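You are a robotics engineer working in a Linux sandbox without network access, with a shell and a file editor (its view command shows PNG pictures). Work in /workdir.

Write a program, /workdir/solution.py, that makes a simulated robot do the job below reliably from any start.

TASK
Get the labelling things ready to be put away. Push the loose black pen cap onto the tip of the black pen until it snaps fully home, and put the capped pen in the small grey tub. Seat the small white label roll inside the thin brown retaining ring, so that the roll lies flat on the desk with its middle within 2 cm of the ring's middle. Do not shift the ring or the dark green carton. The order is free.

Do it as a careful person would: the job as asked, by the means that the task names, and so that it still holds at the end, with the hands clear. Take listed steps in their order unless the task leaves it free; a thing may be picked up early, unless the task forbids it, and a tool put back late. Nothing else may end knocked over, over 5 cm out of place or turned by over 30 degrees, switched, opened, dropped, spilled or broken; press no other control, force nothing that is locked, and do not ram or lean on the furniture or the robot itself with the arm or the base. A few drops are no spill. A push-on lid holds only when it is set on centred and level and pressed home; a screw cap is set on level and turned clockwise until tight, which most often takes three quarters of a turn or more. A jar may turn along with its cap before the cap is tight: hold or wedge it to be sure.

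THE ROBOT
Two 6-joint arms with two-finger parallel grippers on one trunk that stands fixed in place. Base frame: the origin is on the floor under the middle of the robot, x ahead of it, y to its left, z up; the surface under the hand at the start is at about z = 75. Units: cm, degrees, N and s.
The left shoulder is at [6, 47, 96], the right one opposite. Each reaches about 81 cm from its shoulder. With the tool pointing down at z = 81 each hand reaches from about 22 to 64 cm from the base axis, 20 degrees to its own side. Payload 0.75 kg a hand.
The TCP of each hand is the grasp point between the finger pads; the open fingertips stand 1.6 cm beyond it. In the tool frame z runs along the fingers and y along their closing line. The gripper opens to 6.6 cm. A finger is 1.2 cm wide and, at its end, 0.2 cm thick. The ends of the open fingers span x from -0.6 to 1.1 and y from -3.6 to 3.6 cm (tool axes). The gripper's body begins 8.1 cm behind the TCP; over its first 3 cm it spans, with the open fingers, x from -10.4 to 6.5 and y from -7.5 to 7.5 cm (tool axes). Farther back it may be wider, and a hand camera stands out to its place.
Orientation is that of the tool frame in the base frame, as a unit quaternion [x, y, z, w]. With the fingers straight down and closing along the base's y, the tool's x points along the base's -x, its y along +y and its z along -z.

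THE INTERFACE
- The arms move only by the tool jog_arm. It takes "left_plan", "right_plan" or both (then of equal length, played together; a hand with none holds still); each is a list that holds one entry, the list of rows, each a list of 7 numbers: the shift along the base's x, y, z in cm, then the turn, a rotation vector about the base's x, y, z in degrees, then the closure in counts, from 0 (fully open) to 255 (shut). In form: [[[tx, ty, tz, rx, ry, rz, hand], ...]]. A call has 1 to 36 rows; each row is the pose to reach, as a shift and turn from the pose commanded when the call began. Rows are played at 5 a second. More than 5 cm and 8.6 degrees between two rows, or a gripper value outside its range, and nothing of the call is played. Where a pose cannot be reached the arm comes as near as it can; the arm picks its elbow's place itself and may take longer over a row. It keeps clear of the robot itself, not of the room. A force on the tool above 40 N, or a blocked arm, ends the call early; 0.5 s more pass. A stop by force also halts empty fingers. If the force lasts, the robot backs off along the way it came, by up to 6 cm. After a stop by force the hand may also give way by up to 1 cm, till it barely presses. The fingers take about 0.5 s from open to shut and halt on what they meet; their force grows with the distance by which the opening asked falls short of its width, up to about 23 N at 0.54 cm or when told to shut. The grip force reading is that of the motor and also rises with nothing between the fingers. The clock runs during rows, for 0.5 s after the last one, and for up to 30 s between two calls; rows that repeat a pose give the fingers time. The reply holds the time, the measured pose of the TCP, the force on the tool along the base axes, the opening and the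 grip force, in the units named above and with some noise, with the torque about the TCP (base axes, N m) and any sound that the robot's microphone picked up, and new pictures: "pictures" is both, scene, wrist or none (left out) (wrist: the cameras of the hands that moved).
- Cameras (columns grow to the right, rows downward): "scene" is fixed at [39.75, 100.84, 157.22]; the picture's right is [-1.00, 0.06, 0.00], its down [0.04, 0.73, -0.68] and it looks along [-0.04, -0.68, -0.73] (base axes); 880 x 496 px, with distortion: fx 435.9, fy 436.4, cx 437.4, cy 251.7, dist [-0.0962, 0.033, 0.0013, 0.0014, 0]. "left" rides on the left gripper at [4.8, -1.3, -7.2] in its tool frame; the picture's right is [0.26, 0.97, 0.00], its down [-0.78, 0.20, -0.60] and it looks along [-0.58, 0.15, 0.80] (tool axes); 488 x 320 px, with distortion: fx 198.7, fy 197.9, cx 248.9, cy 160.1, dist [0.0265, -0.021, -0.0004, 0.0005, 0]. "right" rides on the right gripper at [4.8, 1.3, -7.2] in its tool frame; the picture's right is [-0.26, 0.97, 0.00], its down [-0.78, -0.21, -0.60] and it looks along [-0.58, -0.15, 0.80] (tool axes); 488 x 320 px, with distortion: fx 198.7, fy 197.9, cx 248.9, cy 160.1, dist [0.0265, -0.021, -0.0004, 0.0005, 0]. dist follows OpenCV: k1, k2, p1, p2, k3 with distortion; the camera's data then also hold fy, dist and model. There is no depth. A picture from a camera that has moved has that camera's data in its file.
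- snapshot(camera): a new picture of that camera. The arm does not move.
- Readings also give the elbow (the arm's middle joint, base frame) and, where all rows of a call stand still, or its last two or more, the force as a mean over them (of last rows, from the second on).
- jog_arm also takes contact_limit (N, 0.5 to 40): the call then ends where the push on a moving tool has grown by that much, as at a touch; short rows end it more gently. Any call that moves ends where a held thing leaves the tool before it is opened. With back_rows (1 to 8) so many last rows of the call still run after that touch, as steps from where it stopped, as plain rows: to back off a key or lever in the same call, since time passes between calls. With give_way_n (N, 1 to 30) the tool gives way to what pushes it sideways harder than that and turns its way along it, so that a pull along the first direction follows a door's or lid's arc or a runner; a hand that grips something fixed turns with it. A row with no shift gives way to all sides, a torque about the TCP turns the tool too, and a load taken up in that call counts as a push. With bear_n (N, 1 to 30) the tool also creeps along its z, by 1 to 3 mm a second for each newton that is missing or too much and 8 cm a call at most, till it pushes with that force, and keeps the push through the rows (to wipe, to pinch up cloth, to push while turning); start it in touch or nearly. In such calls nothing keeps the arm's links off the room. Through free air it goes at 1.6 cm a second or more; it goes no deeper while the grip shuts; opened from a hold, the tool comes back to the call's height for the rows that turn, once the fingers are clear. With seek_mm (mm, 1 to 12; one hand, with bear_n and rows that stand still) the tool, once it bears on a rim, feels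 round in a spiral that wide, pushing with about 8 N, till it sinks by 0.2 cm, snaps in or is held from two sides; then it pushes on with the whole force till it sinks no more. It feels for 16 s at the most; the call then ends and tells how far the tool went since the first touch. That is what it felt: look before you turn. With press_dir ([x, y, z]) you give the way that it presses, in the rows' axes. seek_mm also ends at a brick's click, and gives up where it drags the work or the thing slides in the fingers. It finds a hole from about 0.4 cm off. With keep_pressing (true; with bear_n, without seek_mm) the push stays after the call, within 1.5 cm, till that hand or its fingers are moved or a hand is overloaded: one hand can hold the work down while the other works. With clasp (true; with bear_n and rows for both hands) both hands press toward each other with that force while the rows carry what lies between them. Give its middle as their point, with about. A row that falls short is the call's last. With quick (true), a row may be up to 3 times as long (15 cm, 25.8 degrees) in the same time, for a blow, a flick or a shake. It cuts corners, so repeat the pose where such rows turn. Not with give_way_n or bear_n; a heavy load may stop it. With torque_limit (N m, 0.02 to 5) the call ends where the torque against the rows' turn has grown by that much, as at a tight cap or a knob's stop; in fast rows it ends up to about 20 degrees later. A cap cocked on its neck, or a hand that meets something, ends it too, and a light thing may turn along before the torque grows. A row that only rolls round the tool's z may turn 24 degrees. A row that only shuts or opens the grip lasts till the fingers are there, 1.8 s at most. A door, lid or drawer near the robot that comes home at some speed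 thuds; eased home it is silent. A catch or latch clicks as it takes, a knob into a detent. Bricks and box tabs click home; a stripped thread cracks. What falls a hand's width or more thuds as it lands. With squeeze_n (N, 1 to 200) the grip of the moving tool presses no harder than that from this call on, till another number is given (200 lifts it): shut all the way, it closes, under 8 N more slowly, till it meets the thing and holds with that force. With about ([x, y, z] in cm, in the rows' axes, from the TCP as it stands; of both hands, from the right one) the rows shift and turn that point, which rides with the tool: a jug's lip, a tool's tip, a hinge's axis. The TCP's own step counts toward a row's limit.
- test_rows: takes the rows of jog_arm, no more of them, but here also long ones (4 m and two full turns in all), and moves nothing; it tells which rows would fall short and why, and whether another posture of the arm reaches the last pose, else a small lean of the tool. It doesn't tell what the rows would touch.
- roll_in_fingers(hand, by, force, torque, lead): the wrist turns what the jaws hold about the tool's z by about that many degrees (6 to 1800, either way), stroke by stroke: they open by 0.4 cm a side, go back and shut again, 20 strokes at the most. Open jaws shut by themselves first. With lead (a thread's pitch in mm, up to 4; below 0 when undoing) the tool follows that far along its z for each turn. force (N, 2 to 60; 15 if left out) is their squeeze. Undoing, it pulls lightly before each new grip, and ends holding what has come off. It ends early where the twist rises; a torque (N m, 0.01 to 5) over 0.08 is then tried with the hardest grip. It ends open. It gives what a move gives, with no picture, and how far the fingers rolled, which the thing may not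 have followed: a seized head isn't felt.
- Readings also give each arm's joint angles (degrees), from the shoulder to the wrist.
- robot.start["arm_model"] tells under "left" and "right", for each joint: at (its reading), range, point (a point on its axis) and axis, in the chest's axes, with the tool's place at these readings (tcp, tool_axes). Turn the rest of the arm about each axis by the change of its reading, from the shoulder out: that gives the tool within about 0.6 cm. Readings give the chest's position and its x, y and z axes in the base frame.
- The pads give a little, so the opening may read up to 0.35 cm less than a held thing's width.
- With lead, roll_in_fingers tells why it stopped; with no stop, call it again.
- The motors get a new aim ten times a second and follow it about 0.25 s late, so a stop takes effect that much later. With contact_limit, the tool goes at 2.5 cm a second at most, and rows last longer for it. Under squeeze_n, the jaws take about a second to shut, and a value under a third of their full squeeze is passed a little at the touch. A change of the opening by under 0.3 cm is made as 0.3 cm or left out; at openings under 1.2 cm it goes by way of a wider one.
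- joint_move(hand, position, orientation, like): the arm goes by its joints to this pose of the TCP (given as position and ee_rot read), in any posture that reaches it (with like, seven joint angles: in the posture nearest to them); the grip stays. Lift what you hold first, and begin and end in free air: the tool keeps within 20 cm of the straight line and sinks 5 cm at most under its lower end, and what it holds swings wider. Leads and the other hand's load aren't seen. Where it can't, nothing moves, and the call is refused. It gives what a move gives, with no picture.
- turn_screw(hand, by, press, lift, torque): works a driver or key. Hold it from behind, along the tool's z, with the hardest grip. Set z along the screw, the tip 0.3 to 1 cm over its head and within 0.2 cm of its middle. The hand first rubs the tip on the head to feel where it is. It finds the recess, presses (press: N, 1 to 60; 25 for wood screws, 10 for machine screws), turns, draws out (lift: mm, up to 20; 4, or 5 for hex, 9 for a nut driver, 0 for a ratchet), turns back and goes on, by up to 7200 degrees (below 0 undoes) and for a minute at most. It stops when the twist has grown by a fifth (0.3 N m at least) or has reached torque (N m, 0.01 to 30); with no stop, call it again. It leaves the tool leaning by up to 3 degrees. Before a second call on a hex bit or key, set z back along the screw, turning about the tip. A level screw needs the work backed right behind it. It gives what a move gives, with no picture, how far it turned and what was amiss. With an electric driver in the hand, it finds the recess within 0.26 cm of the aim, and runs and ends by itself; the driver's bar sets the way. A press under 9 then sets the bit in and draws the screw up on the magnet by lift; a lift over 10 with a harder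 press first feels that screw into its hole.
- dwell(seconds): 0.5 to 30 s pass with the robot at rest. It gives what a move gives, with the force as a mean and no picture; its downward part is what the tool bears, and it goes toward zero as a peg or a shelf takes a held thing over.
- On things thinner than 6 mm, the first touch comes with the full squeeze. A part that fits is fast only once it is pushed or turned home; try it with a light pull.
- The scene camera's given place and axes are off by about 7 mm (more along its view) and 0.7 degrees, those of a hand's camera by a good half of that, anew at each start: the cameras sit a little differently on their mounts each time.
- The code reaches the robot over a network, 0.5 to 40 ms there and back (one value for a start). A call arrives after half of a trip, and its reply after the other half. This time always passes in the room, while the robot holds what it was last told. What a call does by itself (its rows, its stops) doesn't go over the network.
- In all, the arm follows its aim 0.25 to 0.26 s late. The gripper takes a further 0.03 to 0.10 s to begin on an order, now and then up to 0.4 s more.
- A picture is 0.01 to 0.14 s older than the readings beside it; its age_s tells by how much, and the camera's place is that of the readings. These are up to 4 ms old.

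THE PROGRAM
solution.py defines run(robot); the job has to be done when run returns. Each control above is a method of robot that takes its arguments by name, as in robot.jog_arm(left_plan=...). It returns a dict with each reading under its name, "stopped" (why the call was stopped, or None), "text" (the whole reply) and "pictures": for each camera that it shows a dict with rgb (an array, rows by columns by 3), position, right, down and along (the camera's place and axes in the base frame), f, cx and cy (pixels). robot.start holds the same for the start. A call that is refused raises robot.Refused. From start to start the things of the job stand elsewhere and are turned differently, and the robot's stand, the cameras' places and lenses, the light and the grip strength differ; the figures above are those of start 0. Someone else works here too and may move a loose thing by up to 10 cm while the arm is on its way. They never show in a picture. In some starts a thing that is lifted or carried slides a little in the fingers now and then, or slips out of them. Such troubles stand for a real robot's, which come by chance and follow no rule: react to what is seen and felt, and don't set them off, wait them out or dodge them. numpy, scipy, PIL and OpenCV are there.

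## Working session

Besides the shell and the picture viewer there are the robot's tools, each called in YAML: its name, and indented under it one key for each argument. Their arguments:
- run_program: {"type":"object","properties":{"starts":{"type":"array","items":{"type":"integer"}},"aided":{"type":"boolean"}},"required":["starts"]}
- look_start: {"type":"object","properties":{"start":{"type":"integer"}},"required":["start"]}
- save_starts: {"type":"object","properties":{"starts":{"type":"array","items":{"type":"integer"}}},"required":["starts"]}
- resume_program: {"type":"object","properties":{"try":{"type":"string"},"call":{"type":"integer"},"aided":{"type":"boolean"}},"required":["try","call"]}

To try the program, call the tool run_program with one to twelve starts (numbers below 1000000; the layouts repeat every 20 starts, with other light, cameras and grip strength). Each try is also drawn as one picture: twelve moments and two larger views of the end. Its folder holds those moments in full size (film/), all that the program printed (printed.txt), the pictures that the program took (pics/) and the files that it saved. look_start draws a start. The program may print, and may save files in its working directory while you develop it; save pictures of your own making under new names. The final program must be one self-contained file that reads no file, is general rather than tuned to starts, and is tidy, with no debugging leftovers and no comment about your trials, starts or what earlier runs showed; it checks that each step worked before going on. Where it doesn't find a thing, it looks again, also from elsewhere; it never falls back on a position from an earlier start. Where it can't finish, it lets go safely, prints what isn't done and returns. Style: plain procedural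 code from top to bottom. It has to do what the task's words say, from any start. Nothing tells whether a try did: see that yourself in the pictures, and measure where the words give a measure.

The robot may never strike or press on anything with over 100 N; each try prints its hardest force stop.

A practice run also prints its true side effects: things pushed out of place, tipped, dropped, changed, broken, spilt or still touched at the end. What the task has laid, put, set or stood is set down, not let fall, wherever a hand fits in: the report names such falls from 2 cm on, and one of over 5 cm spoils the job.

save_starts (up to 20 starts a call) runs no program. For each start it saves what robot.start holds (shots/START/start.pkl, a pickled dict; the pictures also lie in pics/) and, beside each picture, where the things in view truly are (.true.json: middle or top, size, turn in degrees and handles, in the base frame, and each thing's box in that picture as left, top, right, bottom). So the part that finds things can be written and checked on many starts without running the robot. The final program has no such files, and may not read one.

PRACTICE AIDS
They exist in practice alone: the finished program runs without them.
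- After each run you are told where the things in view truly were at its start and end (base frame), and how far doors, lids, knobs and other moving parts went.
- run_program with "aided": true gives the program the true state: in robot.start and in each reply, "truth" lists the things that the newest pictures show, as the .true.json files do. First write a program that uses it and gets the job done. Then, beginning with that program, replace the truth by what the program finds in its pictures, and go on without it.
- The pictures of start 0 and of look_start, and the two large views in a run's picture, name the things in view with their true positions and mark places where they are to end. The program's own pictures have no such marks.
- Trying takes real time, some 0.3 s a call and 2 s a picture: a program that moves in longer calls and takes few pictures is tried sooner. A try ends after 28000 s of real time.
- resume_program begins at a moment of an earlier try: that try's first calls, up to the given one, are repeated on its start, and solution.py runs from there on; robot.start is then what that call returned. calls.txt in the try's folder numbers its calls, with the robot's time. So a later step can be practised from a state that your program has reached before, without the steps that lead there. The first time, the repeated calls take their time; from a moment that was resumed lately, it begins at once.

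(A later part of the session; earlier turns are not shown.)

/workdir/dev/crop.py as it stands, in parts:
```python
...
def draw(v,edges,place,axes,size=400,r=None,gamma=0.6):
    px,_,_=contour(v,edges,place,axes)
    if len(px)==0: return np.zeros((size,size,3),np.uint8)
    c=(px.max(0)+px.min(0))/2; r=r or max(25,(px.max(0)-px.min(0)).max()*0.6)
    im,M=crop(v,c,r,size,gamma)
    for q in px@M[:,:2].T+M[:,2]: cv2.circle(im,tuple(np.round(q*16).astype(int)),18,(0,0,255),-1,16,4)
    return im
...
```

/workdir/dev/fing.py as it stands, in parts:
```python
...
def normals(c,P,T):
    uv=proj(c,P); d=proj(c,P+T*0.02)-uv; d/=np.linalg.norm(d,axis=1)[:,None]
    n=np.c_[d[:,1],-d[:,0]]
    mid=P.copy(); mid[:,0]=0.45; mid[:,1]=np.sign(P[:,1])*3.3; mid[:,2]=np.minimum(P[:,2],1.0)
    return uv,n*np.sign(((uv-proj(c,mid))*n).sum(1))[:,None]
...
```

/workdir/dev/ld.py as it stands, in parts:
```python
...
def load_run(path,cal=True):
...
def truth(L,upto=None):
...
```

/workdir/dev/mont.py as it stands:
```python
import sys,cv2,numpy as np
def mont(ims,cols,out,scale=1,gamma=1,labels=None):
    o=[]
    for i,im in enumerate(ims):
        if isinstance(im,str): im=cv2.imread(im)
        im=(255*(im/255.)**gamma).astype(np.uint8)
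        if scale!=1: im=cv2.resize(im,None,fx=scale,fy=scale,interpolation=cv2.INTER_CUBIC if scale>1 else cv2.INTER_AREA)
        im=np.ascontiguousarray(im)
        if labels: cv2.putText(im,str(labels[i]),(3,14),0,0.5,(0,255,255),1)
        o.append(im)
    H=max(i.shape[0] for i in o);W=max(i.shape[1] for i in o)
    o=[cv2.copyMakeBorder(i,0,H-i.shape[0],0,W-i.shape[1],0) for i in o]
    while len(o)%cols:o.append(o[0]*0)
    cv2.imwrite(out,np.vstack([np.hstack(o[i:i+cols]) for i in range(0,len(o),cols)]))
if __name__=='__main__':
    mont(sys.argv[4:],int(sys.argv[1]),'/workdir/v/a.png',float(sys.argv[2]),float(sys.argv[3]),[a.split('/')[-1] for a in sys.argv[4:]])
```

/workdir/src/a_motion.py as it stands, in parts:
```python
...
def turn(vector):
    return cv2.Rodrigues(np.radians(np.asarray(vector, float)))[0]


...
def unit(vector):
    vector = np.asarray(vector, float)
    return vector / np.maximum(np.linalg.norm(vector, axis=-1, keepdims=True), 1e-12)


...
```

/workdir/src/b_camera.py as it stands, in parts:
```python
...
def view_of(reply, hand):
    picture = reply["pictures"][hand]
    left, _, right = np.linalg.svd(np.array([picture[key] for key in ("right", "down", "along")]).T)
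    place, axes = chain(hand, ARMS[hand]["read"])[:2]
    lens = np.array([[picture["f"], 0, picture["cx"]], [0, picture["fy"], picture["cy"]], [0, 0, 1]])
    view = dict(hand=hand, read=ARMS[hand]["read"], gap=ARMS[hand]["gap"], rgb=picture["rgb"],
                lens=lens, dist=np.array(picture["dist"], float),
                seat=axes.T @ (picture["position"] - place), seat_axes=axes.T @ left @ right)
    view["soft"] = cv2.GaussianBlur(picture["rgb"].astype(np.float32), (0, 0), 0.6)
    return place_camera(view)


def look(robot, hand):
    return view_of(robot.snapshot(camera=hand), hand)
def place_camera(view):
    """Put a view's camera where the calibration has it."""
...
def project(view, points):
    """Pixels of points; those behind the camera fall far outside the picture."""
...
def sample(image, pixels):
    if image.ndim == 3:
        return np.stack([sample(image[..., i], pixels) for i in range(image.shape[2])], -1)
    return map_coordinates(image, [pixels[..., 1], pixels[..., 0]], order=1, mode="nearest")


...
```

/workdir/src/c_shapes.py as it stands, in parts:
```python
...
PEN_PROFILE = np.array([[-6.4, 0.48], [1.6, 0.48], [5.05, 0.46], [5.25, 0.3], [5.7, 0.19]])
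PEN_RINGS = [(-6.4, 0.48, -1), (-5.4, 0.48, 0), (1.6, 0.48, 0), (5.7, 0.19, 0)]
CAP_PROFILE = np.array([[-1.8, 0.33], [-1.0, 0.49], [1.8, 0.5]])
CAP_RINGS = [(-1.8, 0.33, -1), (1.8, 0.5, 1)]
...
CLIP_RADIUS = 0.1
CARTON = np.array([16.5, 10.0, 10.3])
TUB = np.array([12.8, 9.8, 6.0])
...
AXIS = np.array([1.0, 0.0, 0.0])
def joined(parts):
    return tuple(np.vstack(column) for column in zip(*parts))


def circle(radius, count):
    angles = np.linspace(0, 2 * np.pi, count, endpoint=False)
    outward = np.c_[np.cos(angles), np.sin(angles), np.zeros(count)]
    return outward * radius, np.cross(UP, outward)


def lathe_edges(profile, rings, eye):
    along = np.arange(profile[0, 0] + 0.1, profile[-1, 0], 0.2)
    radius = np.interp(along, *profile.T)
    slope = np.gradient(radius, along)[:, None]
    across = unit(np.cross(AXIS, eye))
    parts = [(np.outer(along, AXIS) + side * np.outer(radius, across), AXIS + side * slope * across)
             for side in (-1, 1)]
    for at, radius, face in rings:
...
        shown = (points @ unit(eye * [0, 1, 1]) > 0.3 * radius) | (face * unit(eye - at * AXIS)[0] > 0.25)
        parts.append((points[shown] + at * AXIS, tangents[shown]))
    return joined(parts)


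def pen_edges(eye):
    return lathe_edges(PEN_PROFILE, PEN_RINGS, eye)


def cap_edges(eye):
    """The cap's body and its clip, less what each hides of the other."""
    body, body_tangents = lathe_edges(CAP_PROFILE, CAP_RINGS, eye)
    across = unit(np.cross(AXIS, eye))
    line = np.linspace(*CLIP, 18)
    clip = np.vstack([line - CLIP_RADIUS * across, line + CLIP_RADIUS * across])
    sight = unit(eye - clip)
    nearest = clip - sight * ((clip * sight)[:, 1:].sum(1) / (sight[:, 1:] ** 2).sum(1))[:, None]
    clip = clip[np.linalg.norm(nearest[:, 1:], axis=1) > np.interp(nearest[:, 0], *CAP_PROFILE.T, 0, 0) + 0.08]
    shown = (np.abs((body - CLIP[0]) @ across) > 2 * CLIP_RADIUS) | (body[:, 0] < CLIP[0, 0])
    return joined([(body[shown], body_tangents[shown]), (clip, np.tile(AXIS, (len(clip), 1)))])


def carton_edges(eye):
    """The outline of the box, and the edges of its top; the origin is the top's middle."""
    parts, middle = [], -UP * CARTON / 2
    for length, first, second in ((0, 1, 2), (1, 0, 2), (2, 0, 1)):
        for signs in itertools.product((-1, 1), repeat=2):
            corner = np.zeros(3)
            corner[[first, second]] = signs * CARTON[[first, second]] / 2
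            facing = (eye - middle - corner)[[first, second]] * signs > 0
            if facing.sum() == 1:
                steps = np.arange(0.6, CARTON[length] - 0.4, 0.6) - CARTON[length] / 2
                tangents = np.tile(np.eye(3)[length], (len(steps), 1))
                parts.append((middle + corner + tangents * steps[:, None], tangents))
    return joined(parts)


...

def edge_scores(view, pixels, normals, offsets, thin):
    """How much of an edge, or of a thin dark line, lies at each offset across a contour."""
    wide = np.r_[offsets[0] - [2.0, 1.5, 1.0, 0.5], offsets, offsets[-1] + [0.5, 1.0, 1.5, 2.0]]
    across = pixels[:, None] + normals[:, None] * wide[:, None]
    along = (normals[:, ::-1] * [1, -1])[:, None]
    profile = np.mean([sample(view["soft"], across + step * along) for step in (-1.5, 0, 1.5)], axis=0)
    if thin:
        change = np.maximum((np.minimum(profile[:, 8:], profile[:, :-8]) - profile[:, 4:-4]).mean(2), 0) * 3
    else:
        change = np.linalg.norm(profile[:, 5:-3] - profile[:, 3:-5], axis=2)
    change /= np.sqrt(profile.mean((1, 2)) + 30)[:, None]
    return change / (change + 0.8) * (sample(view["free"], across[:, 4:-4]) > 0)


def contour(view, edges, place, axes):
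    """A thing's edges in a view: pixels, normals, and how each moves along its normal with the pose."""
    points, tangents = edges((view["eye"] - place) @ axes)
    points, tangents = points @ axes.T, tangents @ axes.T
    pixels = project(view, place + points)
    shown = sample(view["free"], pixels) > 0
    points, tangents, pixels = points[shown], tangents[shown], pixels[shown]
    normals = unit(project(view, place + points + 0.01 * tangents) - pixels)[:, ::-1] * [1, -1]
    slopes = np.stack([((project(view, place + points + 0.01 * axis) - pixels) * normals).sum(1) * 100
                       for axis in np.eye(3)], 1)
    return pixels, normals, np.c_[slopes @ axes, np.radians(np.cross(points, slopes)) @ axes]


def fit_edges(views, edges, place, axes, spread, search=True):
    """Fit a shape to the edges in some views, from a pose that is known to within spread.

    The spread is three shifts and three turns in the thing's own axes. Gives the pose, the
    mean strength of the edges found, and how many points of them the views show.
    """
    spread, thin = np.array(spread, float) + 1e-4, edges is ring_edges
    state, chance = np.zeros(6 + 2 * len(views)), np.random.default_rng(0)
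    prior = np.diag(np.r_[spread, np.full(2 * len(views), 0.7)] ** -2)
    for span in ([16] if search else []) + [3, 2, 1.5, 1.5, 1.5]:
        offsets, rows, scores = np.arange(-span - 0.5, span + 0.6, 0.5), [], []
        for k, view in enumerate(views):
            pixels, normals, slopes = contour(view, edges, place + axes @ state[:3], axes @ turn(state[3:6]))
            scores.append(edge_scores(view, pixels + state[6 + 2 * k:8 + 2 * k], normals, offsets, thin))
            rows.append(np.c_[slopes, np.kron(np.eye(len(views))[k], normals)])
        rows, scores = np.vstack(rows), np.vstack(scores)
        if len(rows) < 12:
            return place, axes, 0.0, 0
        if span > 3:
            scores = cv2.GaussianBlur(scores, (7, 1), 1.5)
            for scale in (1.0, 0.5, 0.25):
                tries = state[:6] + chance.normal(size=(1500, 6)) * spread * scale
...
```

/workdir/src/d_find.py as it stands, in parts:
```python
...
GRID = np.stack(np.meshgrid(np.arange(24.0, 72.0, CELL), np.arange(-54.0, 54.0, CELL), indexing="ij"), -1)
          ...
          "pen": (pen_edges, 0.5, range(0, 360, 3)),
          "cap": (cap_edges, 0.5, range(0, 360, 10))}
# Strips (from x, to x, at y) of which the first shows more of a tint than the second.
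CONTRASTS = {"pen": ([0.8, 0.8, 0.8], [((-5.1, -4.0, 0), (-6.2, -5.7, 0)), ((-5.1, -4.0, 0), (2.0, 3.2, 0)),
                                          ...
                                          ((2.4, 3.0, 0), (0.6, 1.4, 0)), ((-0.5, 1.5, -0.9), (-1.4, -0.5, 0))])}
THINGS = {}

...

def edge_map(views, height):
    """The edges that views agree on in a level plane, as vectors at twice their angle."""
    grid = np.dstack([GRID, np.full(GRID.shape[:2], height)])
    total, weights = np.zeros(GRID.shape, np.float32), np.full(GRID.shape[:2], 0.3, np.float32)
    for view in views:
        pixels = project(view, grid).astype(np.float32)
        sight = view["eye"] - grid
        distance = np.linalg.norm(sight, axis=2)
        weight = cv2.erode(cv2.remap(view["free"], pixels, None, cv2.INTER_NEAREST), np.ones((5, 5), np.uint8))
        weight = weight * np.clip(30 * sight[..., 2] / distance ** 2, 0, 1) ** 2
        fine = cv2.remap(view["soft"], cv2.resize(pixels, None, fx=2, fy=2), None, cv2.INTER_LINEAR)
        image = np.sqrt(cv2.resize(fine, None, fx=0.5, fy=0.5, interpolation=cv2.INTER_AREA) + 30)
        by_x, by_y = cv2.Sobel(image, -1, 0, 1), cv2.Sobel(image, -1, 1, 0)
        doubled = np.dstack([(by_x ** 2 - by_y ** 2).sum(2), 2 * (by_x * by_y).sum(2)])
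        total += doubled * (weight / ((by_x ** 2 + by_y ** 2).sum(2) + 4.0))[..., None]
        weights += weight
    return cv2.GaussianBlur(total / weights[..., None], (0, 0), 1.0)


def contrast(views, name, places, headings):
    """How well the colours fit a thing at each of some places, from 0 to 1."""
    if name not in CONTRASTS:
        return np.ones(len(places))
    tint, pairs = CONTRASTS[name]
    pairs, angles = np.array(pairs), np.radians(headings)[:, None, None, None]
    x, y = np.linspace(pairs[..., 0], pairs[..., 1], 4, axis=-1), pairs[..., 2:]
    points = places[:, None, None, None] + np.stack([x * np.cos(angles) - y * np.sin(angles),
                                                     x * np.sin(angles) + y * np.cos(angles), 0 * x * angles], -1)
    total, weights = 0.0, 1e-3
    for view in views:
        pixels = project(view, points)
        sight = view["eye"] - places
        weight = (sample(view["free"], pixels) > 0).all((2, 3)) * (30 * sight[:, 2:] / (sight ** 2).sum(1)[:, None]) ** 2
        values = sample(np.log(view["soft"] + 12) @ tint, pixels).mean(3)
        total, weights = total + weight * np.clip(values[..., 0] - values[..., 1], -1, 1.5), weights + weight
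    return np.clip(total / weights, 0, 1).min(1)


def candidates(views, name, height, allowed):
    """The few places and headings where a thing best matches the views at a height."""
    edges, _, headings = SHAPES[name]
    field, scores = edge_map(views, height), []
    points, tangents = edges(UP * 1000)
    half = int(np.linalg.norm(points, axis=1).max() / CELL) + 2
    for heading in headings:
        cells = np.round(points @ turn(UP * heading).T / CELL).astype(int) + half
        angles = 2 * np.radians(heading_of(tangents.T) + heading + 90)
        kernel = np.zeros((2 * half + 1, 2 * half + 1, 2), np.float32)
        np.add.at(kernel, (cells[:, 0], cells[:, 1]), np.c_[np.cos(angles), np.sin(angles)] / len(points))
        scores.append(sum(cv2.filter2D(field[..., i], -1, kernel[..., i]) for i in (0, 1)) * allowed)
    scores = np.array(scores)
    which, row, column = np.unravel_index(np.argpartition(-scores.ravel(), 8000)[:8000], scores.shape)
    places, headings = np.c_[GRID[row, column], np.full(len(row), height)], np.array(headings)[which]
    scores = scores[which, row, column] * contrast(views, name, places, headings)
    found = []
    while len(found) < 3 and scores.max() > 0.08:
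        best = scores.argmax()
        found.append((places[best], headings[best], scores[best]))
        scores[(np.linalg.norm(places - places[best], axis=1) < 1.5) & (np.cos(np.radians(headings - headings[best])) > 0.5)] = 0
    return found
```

```bash
cd /workdir; cat > dev/an10.py <<'E'
import sys,time; sys.path.insert(0,'/workdir/dev')
from crop import *
ims=[]
for s in (0,14,10,18,5):
    L,V=load_run(f'runs/008_start{s}'); T=truth(L); print('==',s)
    for name,W in (('cap',V[19:21]),):
        h=85.8
        ok=(np.abs(GRID-T['carton'][0][:2])<[9.5,5.5]).all(2); res=[]
        for al,hh in ((ok,h),(~ok,h-10.3)):
            for p,a,b in candidates(W,name,hh,al):
                o=[]
                for roll in (-22,-158):
                    q,R,su,n=fit_edges(W,cap_edges,p,turn([0,0,a])@turn([roll,0,0]),[.25,.2,.3,3,.5,4])
                    o.append(round(float(su),2)); res.append((su,q,R))
                print('  ',(p-T[name][0]).round(1),a,round(b,2),o)
        su,q,R=max(res,key=lambda r:r[0]); print(q-T['cap'][0],R[:,0])
        q,R,su,n=fit_edges(V[19:22],cap_edges,q,R,[.15,.15,.2,3,.5,2]); print(q-T['cap'][0],R[:,0],su)
        print(fit_edges(V[19:22],carton_edges,T['carton'][0]+(q-T['cap'][0])*[1,1,0],np.eye(3),[.3,.3,.3,.3,.3,1])[0]-T['carton'][0])
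        ims+=[draw(v,cap_edges,q,R,260,40) for v in V[19:22]]
mont(ims,6,'v/a.png')
E
python dev/an10.py
```

```text
== 0
   [ 0.3 -0.1  0.1] 90 0.33 [0.52, 0.47]
   [8.9 3.1 0.1] 90 0.26 [0.61, 0.55]
   [7.7 7.9 0.1] 180 0.22 [0.57, 0.54]
   [ 10.7   9.1 -10.2] 90 0.26 [0.47, 0.47]
   [ 10.5   9.9 -10.2] 250 0.23 [0.43, 0.39]
   [ 20.3  11.5 -10.2] 350 0.11 [0.5, 0.49]
[ 9.28  2.81 -0.29] [-0.06  1.   -0.02]
[ 9.33  2.83 -0.48] [-0.06  1.   -0.03] 0.5059812875219507
[ 9.1   2.55 -0.2 ]
== 14
   [0.3 0.1 0.1] 90 0.32 [0.59, 0.55]
   [8.9 3.1 0.1] 90 0.27 [0.62, 0.6]
   [-0.1  0.1  0.1] 270 0.25 [0.46, 0.5]
   [ 11.1   8.9 -10.2] 90 0.29 [0.4, 0.49]
   [ 10.7   9.5 -10.2] 260 0.21 [0.5, 0.46]
   [ -6.9 -14.5 -10.2] 140 0.13 [0.45, 0.39]
[ 9.27  2.82 -0.37] [-0.  1. -0.]
[ 9.31  2.78 -0.41] [-0.  1. -0.] 0.5866959798831659
[ 8.67  3.06 -0.03]
== 10
   [1.3 0.3 0.1] 90 0.36 [0.59, 0.56]
   [0.7 0.5 0.1] 270 0.31 [0.39, 0.44]
   [8.7 8.1 0.1] 180 0.24 [0.62, 0.51]
   [ 12.3   9.1 -10.2] 90 0.26 [0.45, 0.51]
   [ 13.7  11.5 -10.2] 180 0.22 [0.41, 0.4]
   [ 13.7  11.1 -10.2] 350 0.21 [0.43, 0.34]
[8.64 8.06 0.  ] [-1.   -0.02 -0.01]
[ 8.63  8.07 -0.04] [-1.   -0.01 -0.01] 0.5979557907483558
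[8.67 8.24 0.45]
== 18
   [ 0.3 -0.1  0.1] 90 0.4 [0.61, 0.57]
   [-0.3 -0.1  0.1] 270 0.27 [0.43, 0.52]
   [7.7 7.9 0.1] 180 0.24 [0.6, 0.53]
   [ 11.3   8.9 -10.2] 90 0.22 [0.39, 0.45]
   [ 10.9   9.7 -10.2] 260 0.2 [0.38, 0.29]
   [ 12.7  10.9 -10.2] 350 0.12 [0.3, 0.33]
[ 0.23 -0.32 -0.15] [-0.01  1.   -0.  ]
[ 0.18 -0.33 -0.13] [-0.  1.  0.] 0.5055726305469145
[-0.06 -0.18  0.07]
== 5
   [8.9 2.9 0.1] 90 0.36 [0.51, 0.61]
   [0.3 0.3 0.1] 90 0.34 [0.56, 0.53]
   [9.7 7.1 0.1] 180 0.27 [0.41, 0.52]
   [ 10.9   7.1 -10.2] 110 0.19 [0.37, 0.33]
   [ 10.5   9.9 -10.2] 250 0.16 [0.31, 0.24]
   [ 10.7   9.5 -10.2] 90 0.13 [0.39, 0.41]
[ 8.85  3.18 -0.3 ] [-0.  1. -0.]
[ 8.89  3.16 -0.41] [-0.  1.  0.] 0.5841774241138075
[8.55 2.59 0.11]
```

View /workdir/v/a.png

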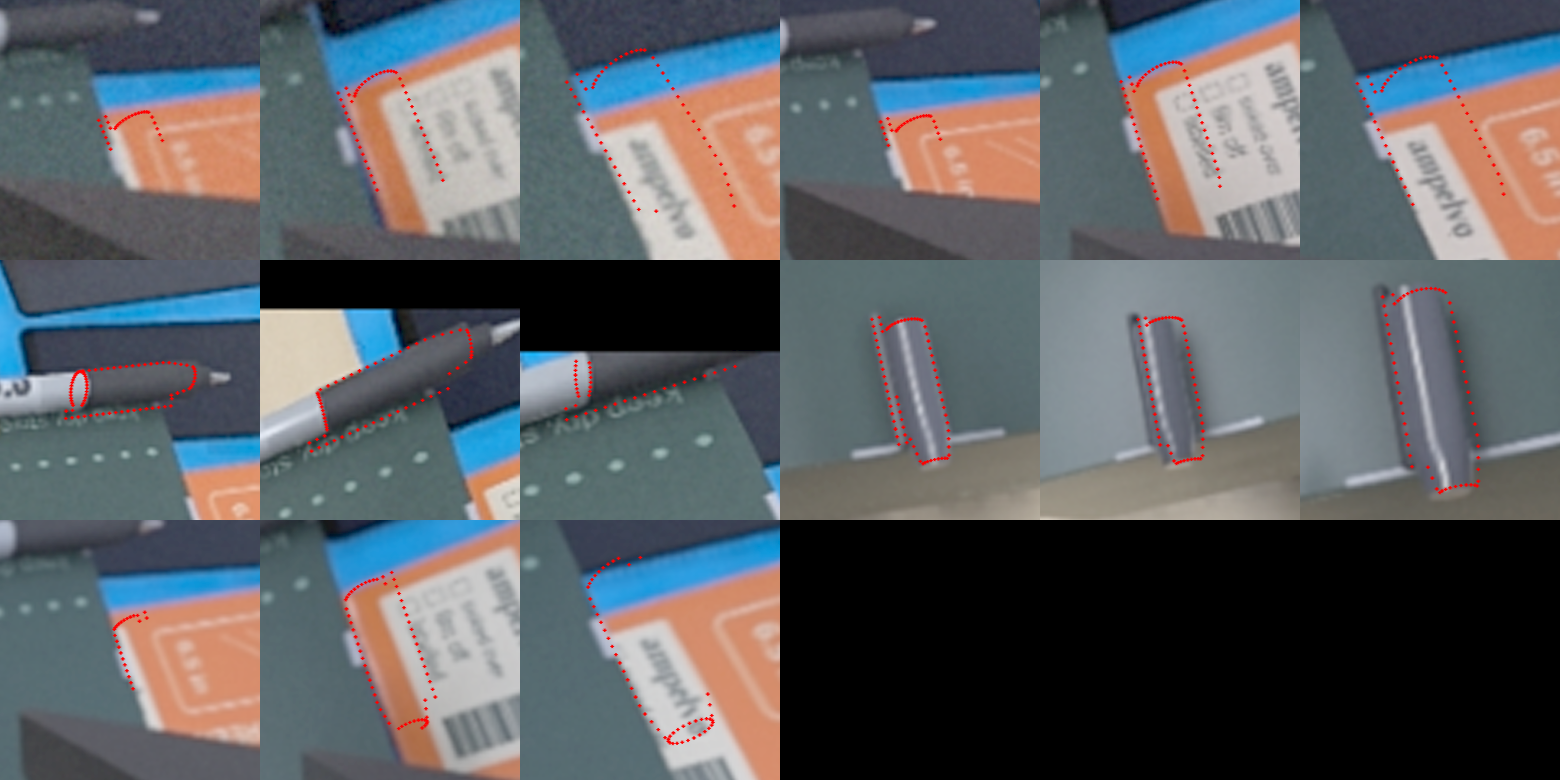

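```bash
cd /workdir; cat > dev/an11.py <<'E'
import sys,time; sys.path.insert(0,'/workdir/dev')
from crop import *
rows=[]
for s in (0,14,10,18,5):
    L,V=load_run(f'runs/008_start{s}'); T=truth(L); v=V[20]
    c=project(v,T['cap'][0]+[1 if s==10 else 0,0,0]); x,y=c.astype(int)
    im=cv2.GaussianBlur(v['rgb'].astype(np.float32),(0,0),1.0); lg=np.log(im+12)
    g=lg@[-.5,1,-.5]; w=lg@[1,0,-1]; b=lg.mean(2)
    sl=np.s_[max(0,y-75):y+45,x-60:x+90]
    t=[np.ascontiguousarray(v['rgb'][...,::-1])]+[cv2.applyColorMap(np.clip(a,0,255).astype(np.uint8),cv2.COLORMAP_TURBO) for a in (128+g*800,128+w*300,(b-3)*100)]
    rows+= [a[sl] for a in t]
    fin=(v['free']==0)&(b<4.3); print(s,'finger',np.median(g[fin]).round(3),np.median(w[fin]).round(3),np.median(b[fin]).round(2),'cap',g[y-4:y+4,x-2:x+3].mean().round(3),w[y-4:y+4,x-2:x+3].mean().round(3),b[y-4:y+4,x-2:x+3].mean().round(2),'top',g[y-30:y-10,x+20:x+40].mean().round(3),w[y-30:y-10,x+20:x+40].mean().round(3),b[y-30:y-10,x+20:x+40].mean().round(2),'p90',np.percentile(b,90).round(2))
mont(rows,4,'v/a.png',2.2)
E
python dev/an11.py
```

```text
0 finger -0.03 -0.072 3.82 cap -0.06 -0.178 4.3 top 0.041 -0.187 4.44 p90 5.16
14 finger -0.053 -0.072 3.79 cap -0.07 -0.153 4.55 top 0.018 -0.185 4.44 p90 5.11
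10 finger -0.013 -0.043 3.83 cap -0.037 -0.152 4.65 top 0.073 -0.196 4.43 p90 5.24
18 finger -0.025 -0.084 3.9 cap -0.045 -0.18 4.49 top 0.05 -0.206 4.54 p90 5.27
5 finger -0.034 -0.127 3.85 cap -0.056 -0.227 4.47 top 0.03 -0.245 4.52 p90 5.1
```

View /workdir/v/a.png

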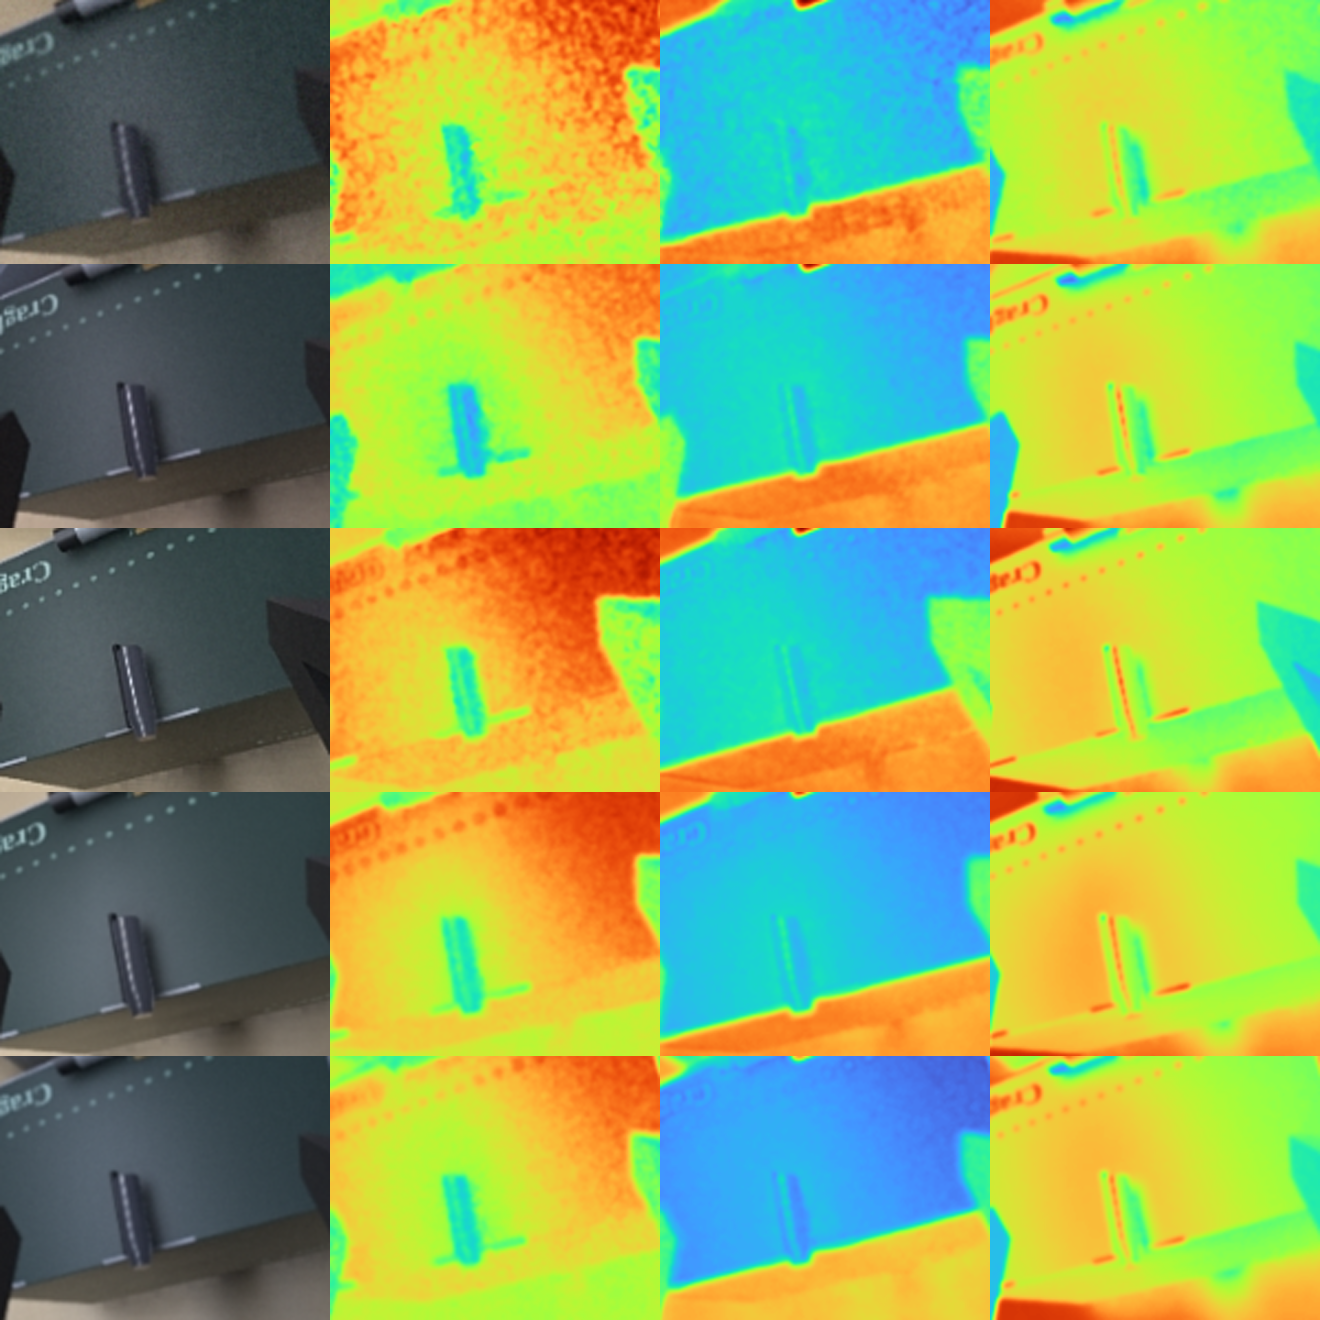

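```bash
cd /workdir; python - <<'E'
s=open('src/b_camera.py').read()
s=s.replace('''    return place_camera(view)


def look''','''    view["black"] = blackness(place_camera(view))
    return view


def blackness(view):
    """How like black plastic each pixel is, from 0 to 1; the fingers tell the colour cast."""
    tone = np.log(cv2.GaussianBlur(view["soft"], (0, 0), 0.6) + 12)
    light = cv2.morphologyEx(view["soft"].mean(2), cv2.MORPH_OPEN, np.ones((5, 5), np.uint8))
    fingers = (view["free"] == 0) & (light <= np.median(light[view["free"] == 0]))
    tone -= np.median(tone[fingers], axis=0)
    unlike = (np.maximum(tone @ [-0.5, 1, -0.5] + 0.015, 0) / 0.1
              + np.maximum(np.abs(tone @ [1, 0, -1] + 0.08) - 0.12, 0) / 0.3
              + np.maximum(light / np.percentile(light, 93) - 0.42, 0) / 0.45)
    return np.clip(1 - unlike, 0, 1).astype(np.float32)


def look''')
open('src/b_camera.py','w').write(s)

s=open('src/c_shapes.py').read()
a=s.index('def lathe_edges'); b=s.index('def carton_edges')
s=s[:a]+'''def lathe_edges(profile, rings, eye):
    """The outline of a turned part; its tangents run the same way round it."""
    along = np.arange(profile[0, 0] + 0.1, profile[-1, 0], 0.2)
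    radius = np.interp(along, *profile.T)
    slope = np.gradient(radius, along)[:, None]
    across = unit(np.cross(AXIS, eye))
    parts = [(np.outer(along, AXIS) + side * np.outer(radius, across), side * AXIS + slope * across)
             for side in (-1, 1)]
    for at, radius, end in rings:
        points, tangents = (np.roll(part, 1, axis=1) for part in circle(radius, int(72 * radius)))
        half = -1 if end * (eye[0] - at) > 0 else 1
        shown = half * points @ unit(eye * [0, 1, 1]) > 0.3 * radius
        parts.append((points[shown] + at * AXIS, tangents[shown] * half * (end or 1)))
    return joined(parts)


def pen_edges(eye):
    return lathe_edges(PEN_PROFILE, PEN_RINGS, eye)


def cap_edges(eye):
    """The common outline of the cap's body and its clip."""
    body, body_tangents = lathe_edges(CAP_PROFILE, CAP_RINGS, eye)
    clip, clip_tangents = lathe_edges(CLIP_PROFILE, [], eye - CLIP_AT)
    clip += CLIP_AT

    def outside(points, profile):
        sight = unit(eye - points)
        nearest = points - sight * ((points * sight)[:, 1:].sum(1) / (sight[:, 1:] ** 2).sum(1))[:, None]
        return np.linalg.norm(nearest[:, 1:], axis=1) > np.interp(nearest[:, 0], *profile.T, -1, -1) + 0.12

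    of_body, of_clip = outside(body - CLIP_AT, CLIP_PROFILE), outside(clip, CAP_PROFILE)
    return joined([(body[of_body], body_tangents[of_body]), (clip[of_clip], clip_tangents[of_clip])])


'''+s[b:]
s=s.replace('''CLIP = np.array([[-1.15, 0.68, 0.0], [2.3, 0.68, 0.0]])
CLIP_RADIUS = 0.1
''','''CLIP_PROFILE = np.array([[-1.15, 0.11], [2.35, 0.11]])
CLIP_AT = np.array([0.0, 0.68, 0.0])
''')
a=s.index('def edge_scores'); b=s.index('def contour')
s=s[:a]+'''def edge_scores(view, pixels, normals, offsets, edges):
    """How much of an edge lies at each offset across a contour.

    The ring is a thin dark line, and the cap is told from what is round it by its blackness.
    """
    wide = np.r_[offsets[0] - [2.0, 1.5, 1.0, 0.5], offsets, offsets[-1] + [0.5, 1.0, 1.5, 2.0]]
    across = pixels[:, None] + normals[:, None] * wide[:, None]
    along = (normals[:, ::-1] * [1, -1])[:, None]
    image = view["black" if edges is cap_edges else "soft"]
    profile = np.mean([sample(image, across + step * along) for step in (-1.5, 0, 1.5)], axis=0)
    free = sample(view["free"], across[:, 4:-4]) > 0
    if edges is cap_edges:
        return np.maximum(profile[:, 1:-7] - profile[:, 7:-1], 0) * free * 1.4
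    if edges is ring_edges:
        change = np.maximum((np.minimum(profile[:, 8:], profile[:, :-8]) - profile[:, 4:-4]).mean(2), 0) * 3
    else:
        change = np.linalg.norm(profile[:, 5:-3] - profile[:, 3:-5], axis=2)
    change /= np.sqrt(profile.mean((1, 2)) + 30)[:, None]
    return change / (change + 0.8) * free


'''+s[b:]
s=s.replace('spread, thin = np.array(spread, float) + 1e-4, edges is ring_edges','spread = np.array(spread, float) + 1e-4').replace('offsets, thin))','offsets, edges))')
open('src/c_shapes.py','w').write(s)

s=open('src/d_find.py').read()
a=s.index('# Strips'); b=s.index('THINGS = {}')
s=s[:a]+'''# Strips (from x, to x, at y) in pairs: the pen is lighter at the first, the cap blacker.
CONTRASTS = {"pen": [((-5.1, -4.0, 0), (-6.2, -5.7, 0)), ((-5.1, -4.0, 0), (2.0, 3.2, 0)),
                     ((0.3, 1.2, 0), (2.0, 3.2, 0)), ((0.3, 1.2, 0), (3.5, 4.8, 0))],
             "cap": [((-0.5, 1.4, 0), (-0.5, 1.5, 1.2)), ((-1.4, 0.0, 0), (-0.5, 1.5, -0.9)),
                     ((0.6, 1.4, 0), (2.4, 3.0, 0)), ((-1.4, 0.0, 0), (-3.0, -2.4, 0))]}
'''+s[b:]
s=s.replace('def edge_map(views, height):','def edge_map(views, height, name):')
s=s.replace('''        fine = cv2.remap(view["soft"], cv2.resize(pixels, None, fx=2, fy=2), None, cv2.INTER_LINEAR)
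        image = np.sqrt(cv2.resize(fine, None, fx=0.5, fy=0.5, interpolation=cv2.INTER_AREA) + 30)
''','''        image = np.dstack([view["black"] * 2] * 3) if name == "cap" else np.sqrt(view["soft"] + 30)
        fine = cv2.remap(image, cv2.resize(pixels, None, fx=2, fy=2), None, cv2.INTER_LINEAR)
        image = cv2.resize(fine, None, fx=0.5, fy=0.5, interpolation=cv2.INTER_AREA)
''')
s=s.replace('edge_map(views, height), []','edge_map(views, height, name), []')
s=s.replace('''    tint, pairs = CONTRASTS[name]
    pairs, angles = np.array(pairs),''','''    pairs, angles = np.array(CONTRASTS[name]),''')
s=s.replace('''        values = sample(np.log(view["soft"] + 12) @ tint, pixels).mean(3)
''','''        image = view["black"] * 1.4 if name == "cap" else np.log(view["soft"].mean(2) + 12) * 2.4
        values = sample(image, pixels).mean(3)
''')
s=s.replace('range(0, 360, 10)','range(0, 360, 8)')
open('src/d_find.py','w').write(s)
E
cat > dev/an10.py <<'E'
import sys,time; sys.path.insert(0,'/workdir/dev')
from crop import *
ims=[]
for s in (0,14,10,18,5):
    L,V=load_run(f'runs/008_start{s}'); T=truth(L); print('==',s)
    for name,W in (('cap',V[:16]),('cap',V[19:21]),):
        h=85.8
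        ok=(np.abs(GRID-T['carton'][0][:2])<[8.3,5]).all(2); res=[]
        for al,hh in ((ok,h),(~ok,h-10.3)):
            for p,a,b in candidates(W,name,hh,al):
                o=[]
                for roll in (-22,-158):
                    q,R,su,n=fit_edges(W,cap_edges,p,turn([0,0,a])@turn([roll,0,0]),[.25,.2,.3,3,.5,4])
                    o.append(round(float(su),2)); res.append((su,q,R))
                print('  ',(p-T[name][0]).round(1),a,round(b,2),o,end='')
        print()
    su,q,R=max(res,key=lambda r:r[0]); print(q-T['cap'][0],R[:,0])
    q,R,su,n=fit_edges(V[19:22],cap_edges,q,R,[.15,.15,.2,3,.5,2]); print(q-T['cap'][0],R[:,0],su)
    print(fit_edges(V[19:22],carton_edges,T['carton'][0]+(q-T['cap'][0])*[1,1,0],np.eye(3),[.3,.3,.3,.3,.3,1])[0]-T['carton'][0])
    ims+=[draw(v,cap_edges,q,R,260,40) for v in V[19:22]]
    ims+=[draw(dict(v,rgb=np.dstack([v['black']*255]*3).astype(np.uint8)),cap_edges,q,R,260,40,1) for v in V[19:22]]
mont(ims,6,'v/a.png')
E
python dev/an10.py
```

```text
== 0
   [-0.3 -0.1  0.1] 264 0.37 [0.29, 0.28]   [-0.1 -0.1  0.1] 88 0.33 [0.3, 0.31]   [7.5 7.1 0.1] 176 0.11 [0.26, 0.21]   [  9.3 -37.1 -10.2] 272 0.1 [0.55, 0.3]   [  9.9 -33.9 -10.2] 64 0.1 [0.31, 0.58]   [  9.9 -33.9 -10.2] 240 0.1 [0.5, 0.27]
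   [-0.1 -0.1  0.1] 88 0.4 [0.45, 0.37]   [-0.3 -0.1  0.1] 264 0.4 [0.29, 0.35]   [7.5 7.5 0.1] 168 0.17 [0.28, 0.16]
[-0.18 -0.18  0.09] [-0.05  1.   -0.03]
[-0.16 -0.18  0.1 ] [-0.05  1.   -0.04] 0.4208479730263197
[-0.15  0.01 -0.13]
== 14
   [-0.1 -0.1  0.1] 264 0.41 [0.26, 0.3]   [ 0.1 -0.1  0.1] 88 0.4 [0.36, 0.35]   [7.9 7.7 0.1] 0 0.23 [0.23, 0.27]
   [0.1 0.1 0.1] 88 0.4 [0.41, 0.35]   [ 0.1 -0.1  0.1] 264 0.38 [0.33, 0.41]   [7.7 7.5 0.1] 168 0.21 [0.22, 0.16]   [ -6.7 -14.9 -10.2] 128 0.08 [0.05, 0.19]
[ 0.08 -0.01 -0.21] [-0.06  1.   -0.04]
[ 0.08 -0.02 -0.18] [-0.06  1.   -0.04] 0.38939375630580525
[ 0.05  0.13 -0.28]
== 10
   [1.1 0.1 0.1] 96 0.45 [0.45, 0.49]   [0.9 0.1 0.1] 264 0.4 [0.35, 0.39]   [8.5 8.1 0.1] 184 0.19 [0.17, 0.25]   [  2.9 -19.1 -10.2] 264 0.09 [0.11, 0.08]   [ 10.9 -33.7 -10.2] 64 0.09 [0.3, 0.43]   [ 10.9 -33.7 -10.2] 240 0.08 [0.38, 0.27]
   [1.1 0.1 0.1] 88 0.42 [0.39, 0.35]   [0.9 0.1 0.1] 264 0.39 [0.31, 0.38]   [8.5 7.9 0.1] 168 0.19 [0.13, 0.18]   [  6.5 -15.9 -10.2] 176 0.16 [0.1, 0.07]   [  6.7 -15.9 -10.2] 352 0.12 [0.07, 0.13]   [  4.9 -16.1 -10.2] 200 0.11 [0.08, 0.05]
[ 1.12  0.14 -0.1 ] [-0.06  1.   -0.04]
[ 1.12  0.15 -0.16] [-0.05  1.   -0.04] 0.4032250020762334
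[ 1.05  0.31 -0.16]
== 18
   [-0.1 -0.3  0.1] 96 0.34 [0.27, 0.26]   [-0.3 -0.3  0.1] 264 0.32 [0.29, 0.33]   [7.5 7.5 0.1] 0 0.21 [0.31, 0.3]   [ -0.7 -29.9 -10.2] 272 0.1 [0.13, 0.17]
   [ 0.1 -0.1  0.1] 88 0.42 [0.35, 0.33]   [-0.1 -0.1  0.1] 264 0.39 [0.32, 0.38]   [7.5 7.5 0.1] 168 0.12 [0.13, 0.1]   [  8.3  16.9 -10.2] 184 0.1 [0.19, 0.41]
[ 8.46 17.45 -9.35] [-1.    0.08 -0.05]
[ 8.55 17.45 -9.43] [-0.99  0.1  -0.06] 0.36424598025950944
[ 8.85 17.4   0.09]
== 5
   [-0.1  0.1  0.1] 264 0.39 [0.38, 0.31]   [0.1 0.1 0.1] 88 0.38 [0.34, 0.39]   [7.5 8.1 0.1] 184 0.2 [0.29, 0.19]
   [0.1 0.1 0.1] 88 0.43 [0.4, 0.32]   [-0.1  0.1  0.1] 264 0.4 [0.26, 0.36]   [7.3 7.9 0.1] 168 0.19 [0.13, 0.19]   [  7.5  16.7 -10.2] 184 0.1 [0.19, 0.4]
[-0.04  0.1   0.02] [-0.08  1.   -0.05]
[-0.05  0.11 -0.01] [-0.08  1.   -0.05] 0.39595628512911
[-0.07  0.26 -0.25]
```

View /workdir/v/a.png

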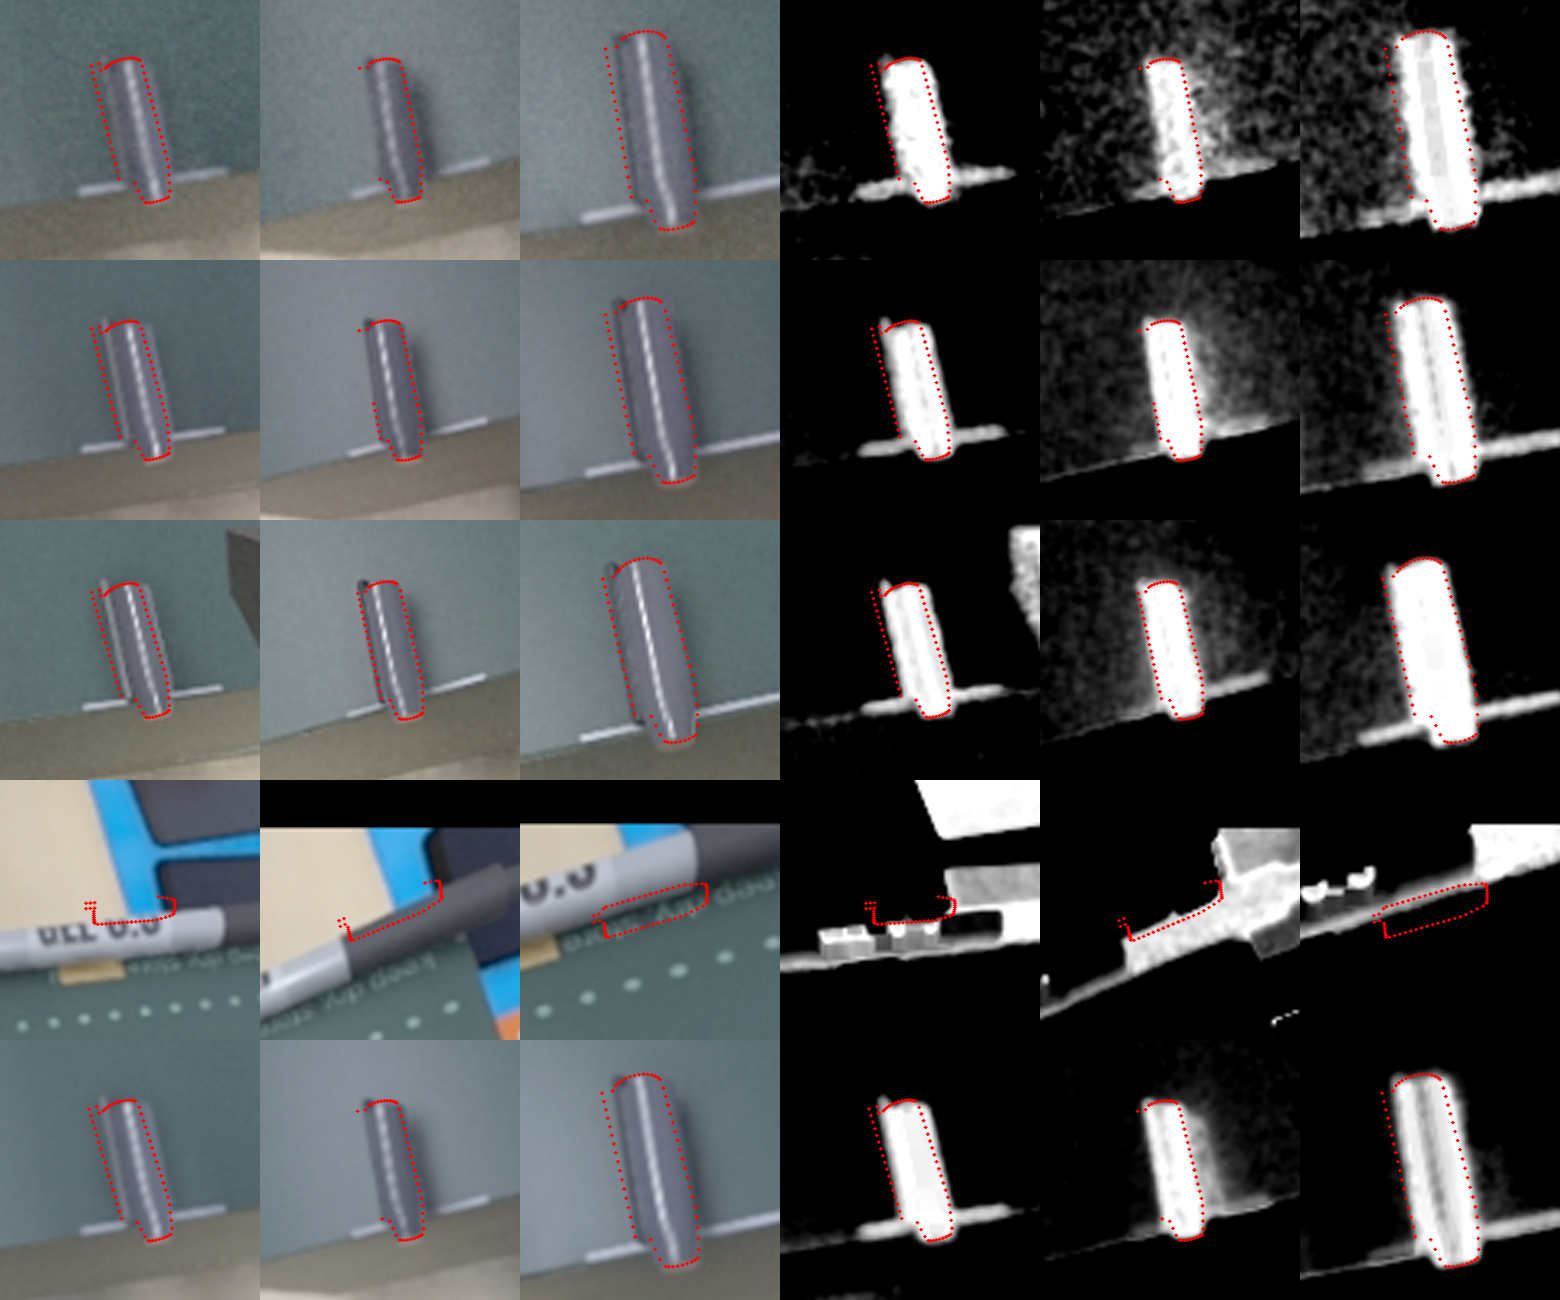

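```bash
cd /workdir; python - <<'E'
s=open('src/c_shapes.py').read()
s=s.replace("side * AXIS + slope * across)","-side * AXIS - slope * across)")
s=s.replace('''    def outside(points, profile):
        sight = unit(eye - points)
''','''    def outside(points, tangents, profile):
        sight = unit(eye - points)
        points = points + 0.15 * np.cross(sight, tangents)
''').replace("*profile.T, -1, -1) + 0.12","*profile.T, -1, -1) + 0.02")
s=s.replace('''    of_body, of_clip = outside(body - CLIP_AT, CLIP_PROFILE), outside(clip, CAP_PROFILE)
''','''    of_body = outside(body - CLIP_AT, body_tangents, CLIP_PROFILE)
    of_clip = outside(clip, clip_tangents, CAP_PROFILE)
''')
open('src/c_shapes.py','w').write(s)
E
python - <<'E'
import sys; sys.path.insert(0,'/workdir/dev')
from ld import *
for eye in ([5,3,10.],[-5,3,10.],[0,-10,2.]):
    eye=np.array(eye); p,t=lathe_edges(CAP_PROFILE,CAP_RINGS,eye); o=np.cross(unit(eye-p),t); print(''.join('+' if x>0 else '-' for x in (o*(p-np.clip(p,-1.5,1.5)*AXIS)).sum(1)))
L,V=load_run('runs/008_start5'); T=truth(L); px,n,_=contour(V[20],cap_edges,T['cap'][0],turn([0,0,90])); print(''.join('+' if x>0 else '-' for x in (n*(px-px.mean(0))).sum(1)))
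E
```

```text
+++++++++++++++++++++++++++++++++++++++++++++++++++++++++++
+++++++++++++++++++++++++++++++++++++++++++++++++++++++++++
++++++++++++++++++++++++++++++++++++++++++++++++++++++++++++
++++++++++++++++++++++++++++++++++++++++++++++++++++++++++++++--
```

```bash
cd /workdir; sed -i 's/res.append((su,q,R))/res.append((su*b,q,R))/' dev/an10.py; python dev/an10.py | cut -c1-200
```

```text
== 0
   [-0.3 -0.1  0.1] 264 0.36 [0.7, 0.72]   [-0.1 -0.1  0.1] 88 0.33 [0.78, 0.74]   [7.5 7.1 0.1] 176 0.11 [0.59, 0.41]   [  9.3 -37.1 -10.2] 272 0.1 [0.7, 0.52]   [  9.9 -33.9 -10.2] 64 0.1 [0.5, 0.59
   [-0.1 -0.1  0.1] 88 0.4 [0.8, 0.71]   [-0.3 -0.1  0.1] 264 0.4 [0.57, 0.72]   [7.5 7.5 0.1] 168 0.17 [0.4, 0.51]
[-0.07 -0.18  0.08] [-0.    1.   -0.02]
[-0.07 -0.17  0.04] [-0.01  1.   -0.02] 0.8241635110906671
[-0.14  0.01 -0.13]
== 14
   [-0.1 -0.1  0.1] 264 0.41 [0.78, 0.76]   [0.1 0.1 0.1] 88 0.39 [0.83, 0.84]   [7.9 7.7 0.1] 0 0.22 [0.47, 0.62]
   [0.1 0.1 0.1] 88 0.4 [0.87, 0.71]   [ 0.1 -0.1  0.1] 264 0.38 [0.65, 0.75]   [7.7 7.5 0.1] 168 0.21 [0.45, 0.59]   [ -7.7 -14.1 -10.2] 144 0.08 [0.26, 0.27]
[ 0.17  0.01 -0.28] [-0.01  1.   -0.02]
[ 0.16  0.02 -0.31] [-0.01  1.   -0.03] 0.8813595344301798
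[ 0.05  0.18 -0.24]
== 10
   [1.1 0.1 0.1] 96 0.45 [0.94, 0.96]   [0.9 0.1 0.1] 264 0.4 [0.82, 0.89]   [8.5 8.1 0.1] 184 0.19 [0.51, 0.48]   [  2.9 -19.1 -10.2] 264 0.09 [0.32, 0.35]   [ 10.9 -33.7 -10.2] 64 0.09 [0.5, 0.59]
   [1.1 0.1 0.1] 88 0.41 [0.92, 0.78]   [0.9 0.1 0.1] 264 0.39 [0.61, 0.82]   [8.5 7.9 0.1] 168 0.19 [0.47, 0.57]   [  6.5 -15.9 -10.2] 176 0.16 [0.32, 0.42]   [  6.7 -15.9 -10.2] 352 0.12 [0.34, 0.36
[ 1.2   0.15 -0.12] [-0.01  1.   -0.02]
[ 1.16  0.15 -0.19] [-0.01  1.   -0.02] 0.9551026689633596
[ 1.06  0.31 -0.17]
== 18
   [-0.1 -0.3  0.1] 88 0.34 [0.84, 0.81]   [-0.3 -0.3  0.1] 264 0.32 [0.75, 0.74]   [7.7 7.5 0.1] 0 0.2 [0.6, 0.69]   [ -0.7 -29.9 -10.2] 272 0.09 [0.32, 0.28]
   [ 0.1 -0.1  0.1] 88 0.43 [0.88, 0.68]   [-0.1 -0.1  0.1] 264 0.39 [0.55, 0.74]   [7.5 7.5 0.1] 168 0.12 [0.42, 0.5]   [  8.3  16.9 -10.2] 184 0.1 [0.58, 0.56]
[ 0.05 -0.29  0.1 ] [-0.01  1.   -0.02]
[ 0.05 -0.29  0.07] [-0.01  1.   -0.02] 0.8771027410079455
[-0.06 -0.18  0.07]
== 5
   [-0.1  0.1  0.1] 264 0.38 [0.76, 0.77]   [0.1 0.1 0.1] 88 0.37 [0.84, 0.86]   [7.5 8.1 0.1] 184 0.19 [0.62, 0.42]
   [0.1 0.1 0.1] 88 0.43 [0.85, 0.63]   [-0.1  0.1  0.1] 264 0.4 [0.56, 0.75]   [7.5 7.9 0.1] 168 0.19 [0.41, 0.57]   [  7.5  16.7 -10.2] 184 0.1 [0.66, 0.58]
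[0.02 0.09 0.07] [-0.01  1.   -0.02]
[0.02 0.1  0.02] [-0.02  1.   -0.03] 0.8381562463580645
[-0.07  0.25 -0.25]
```

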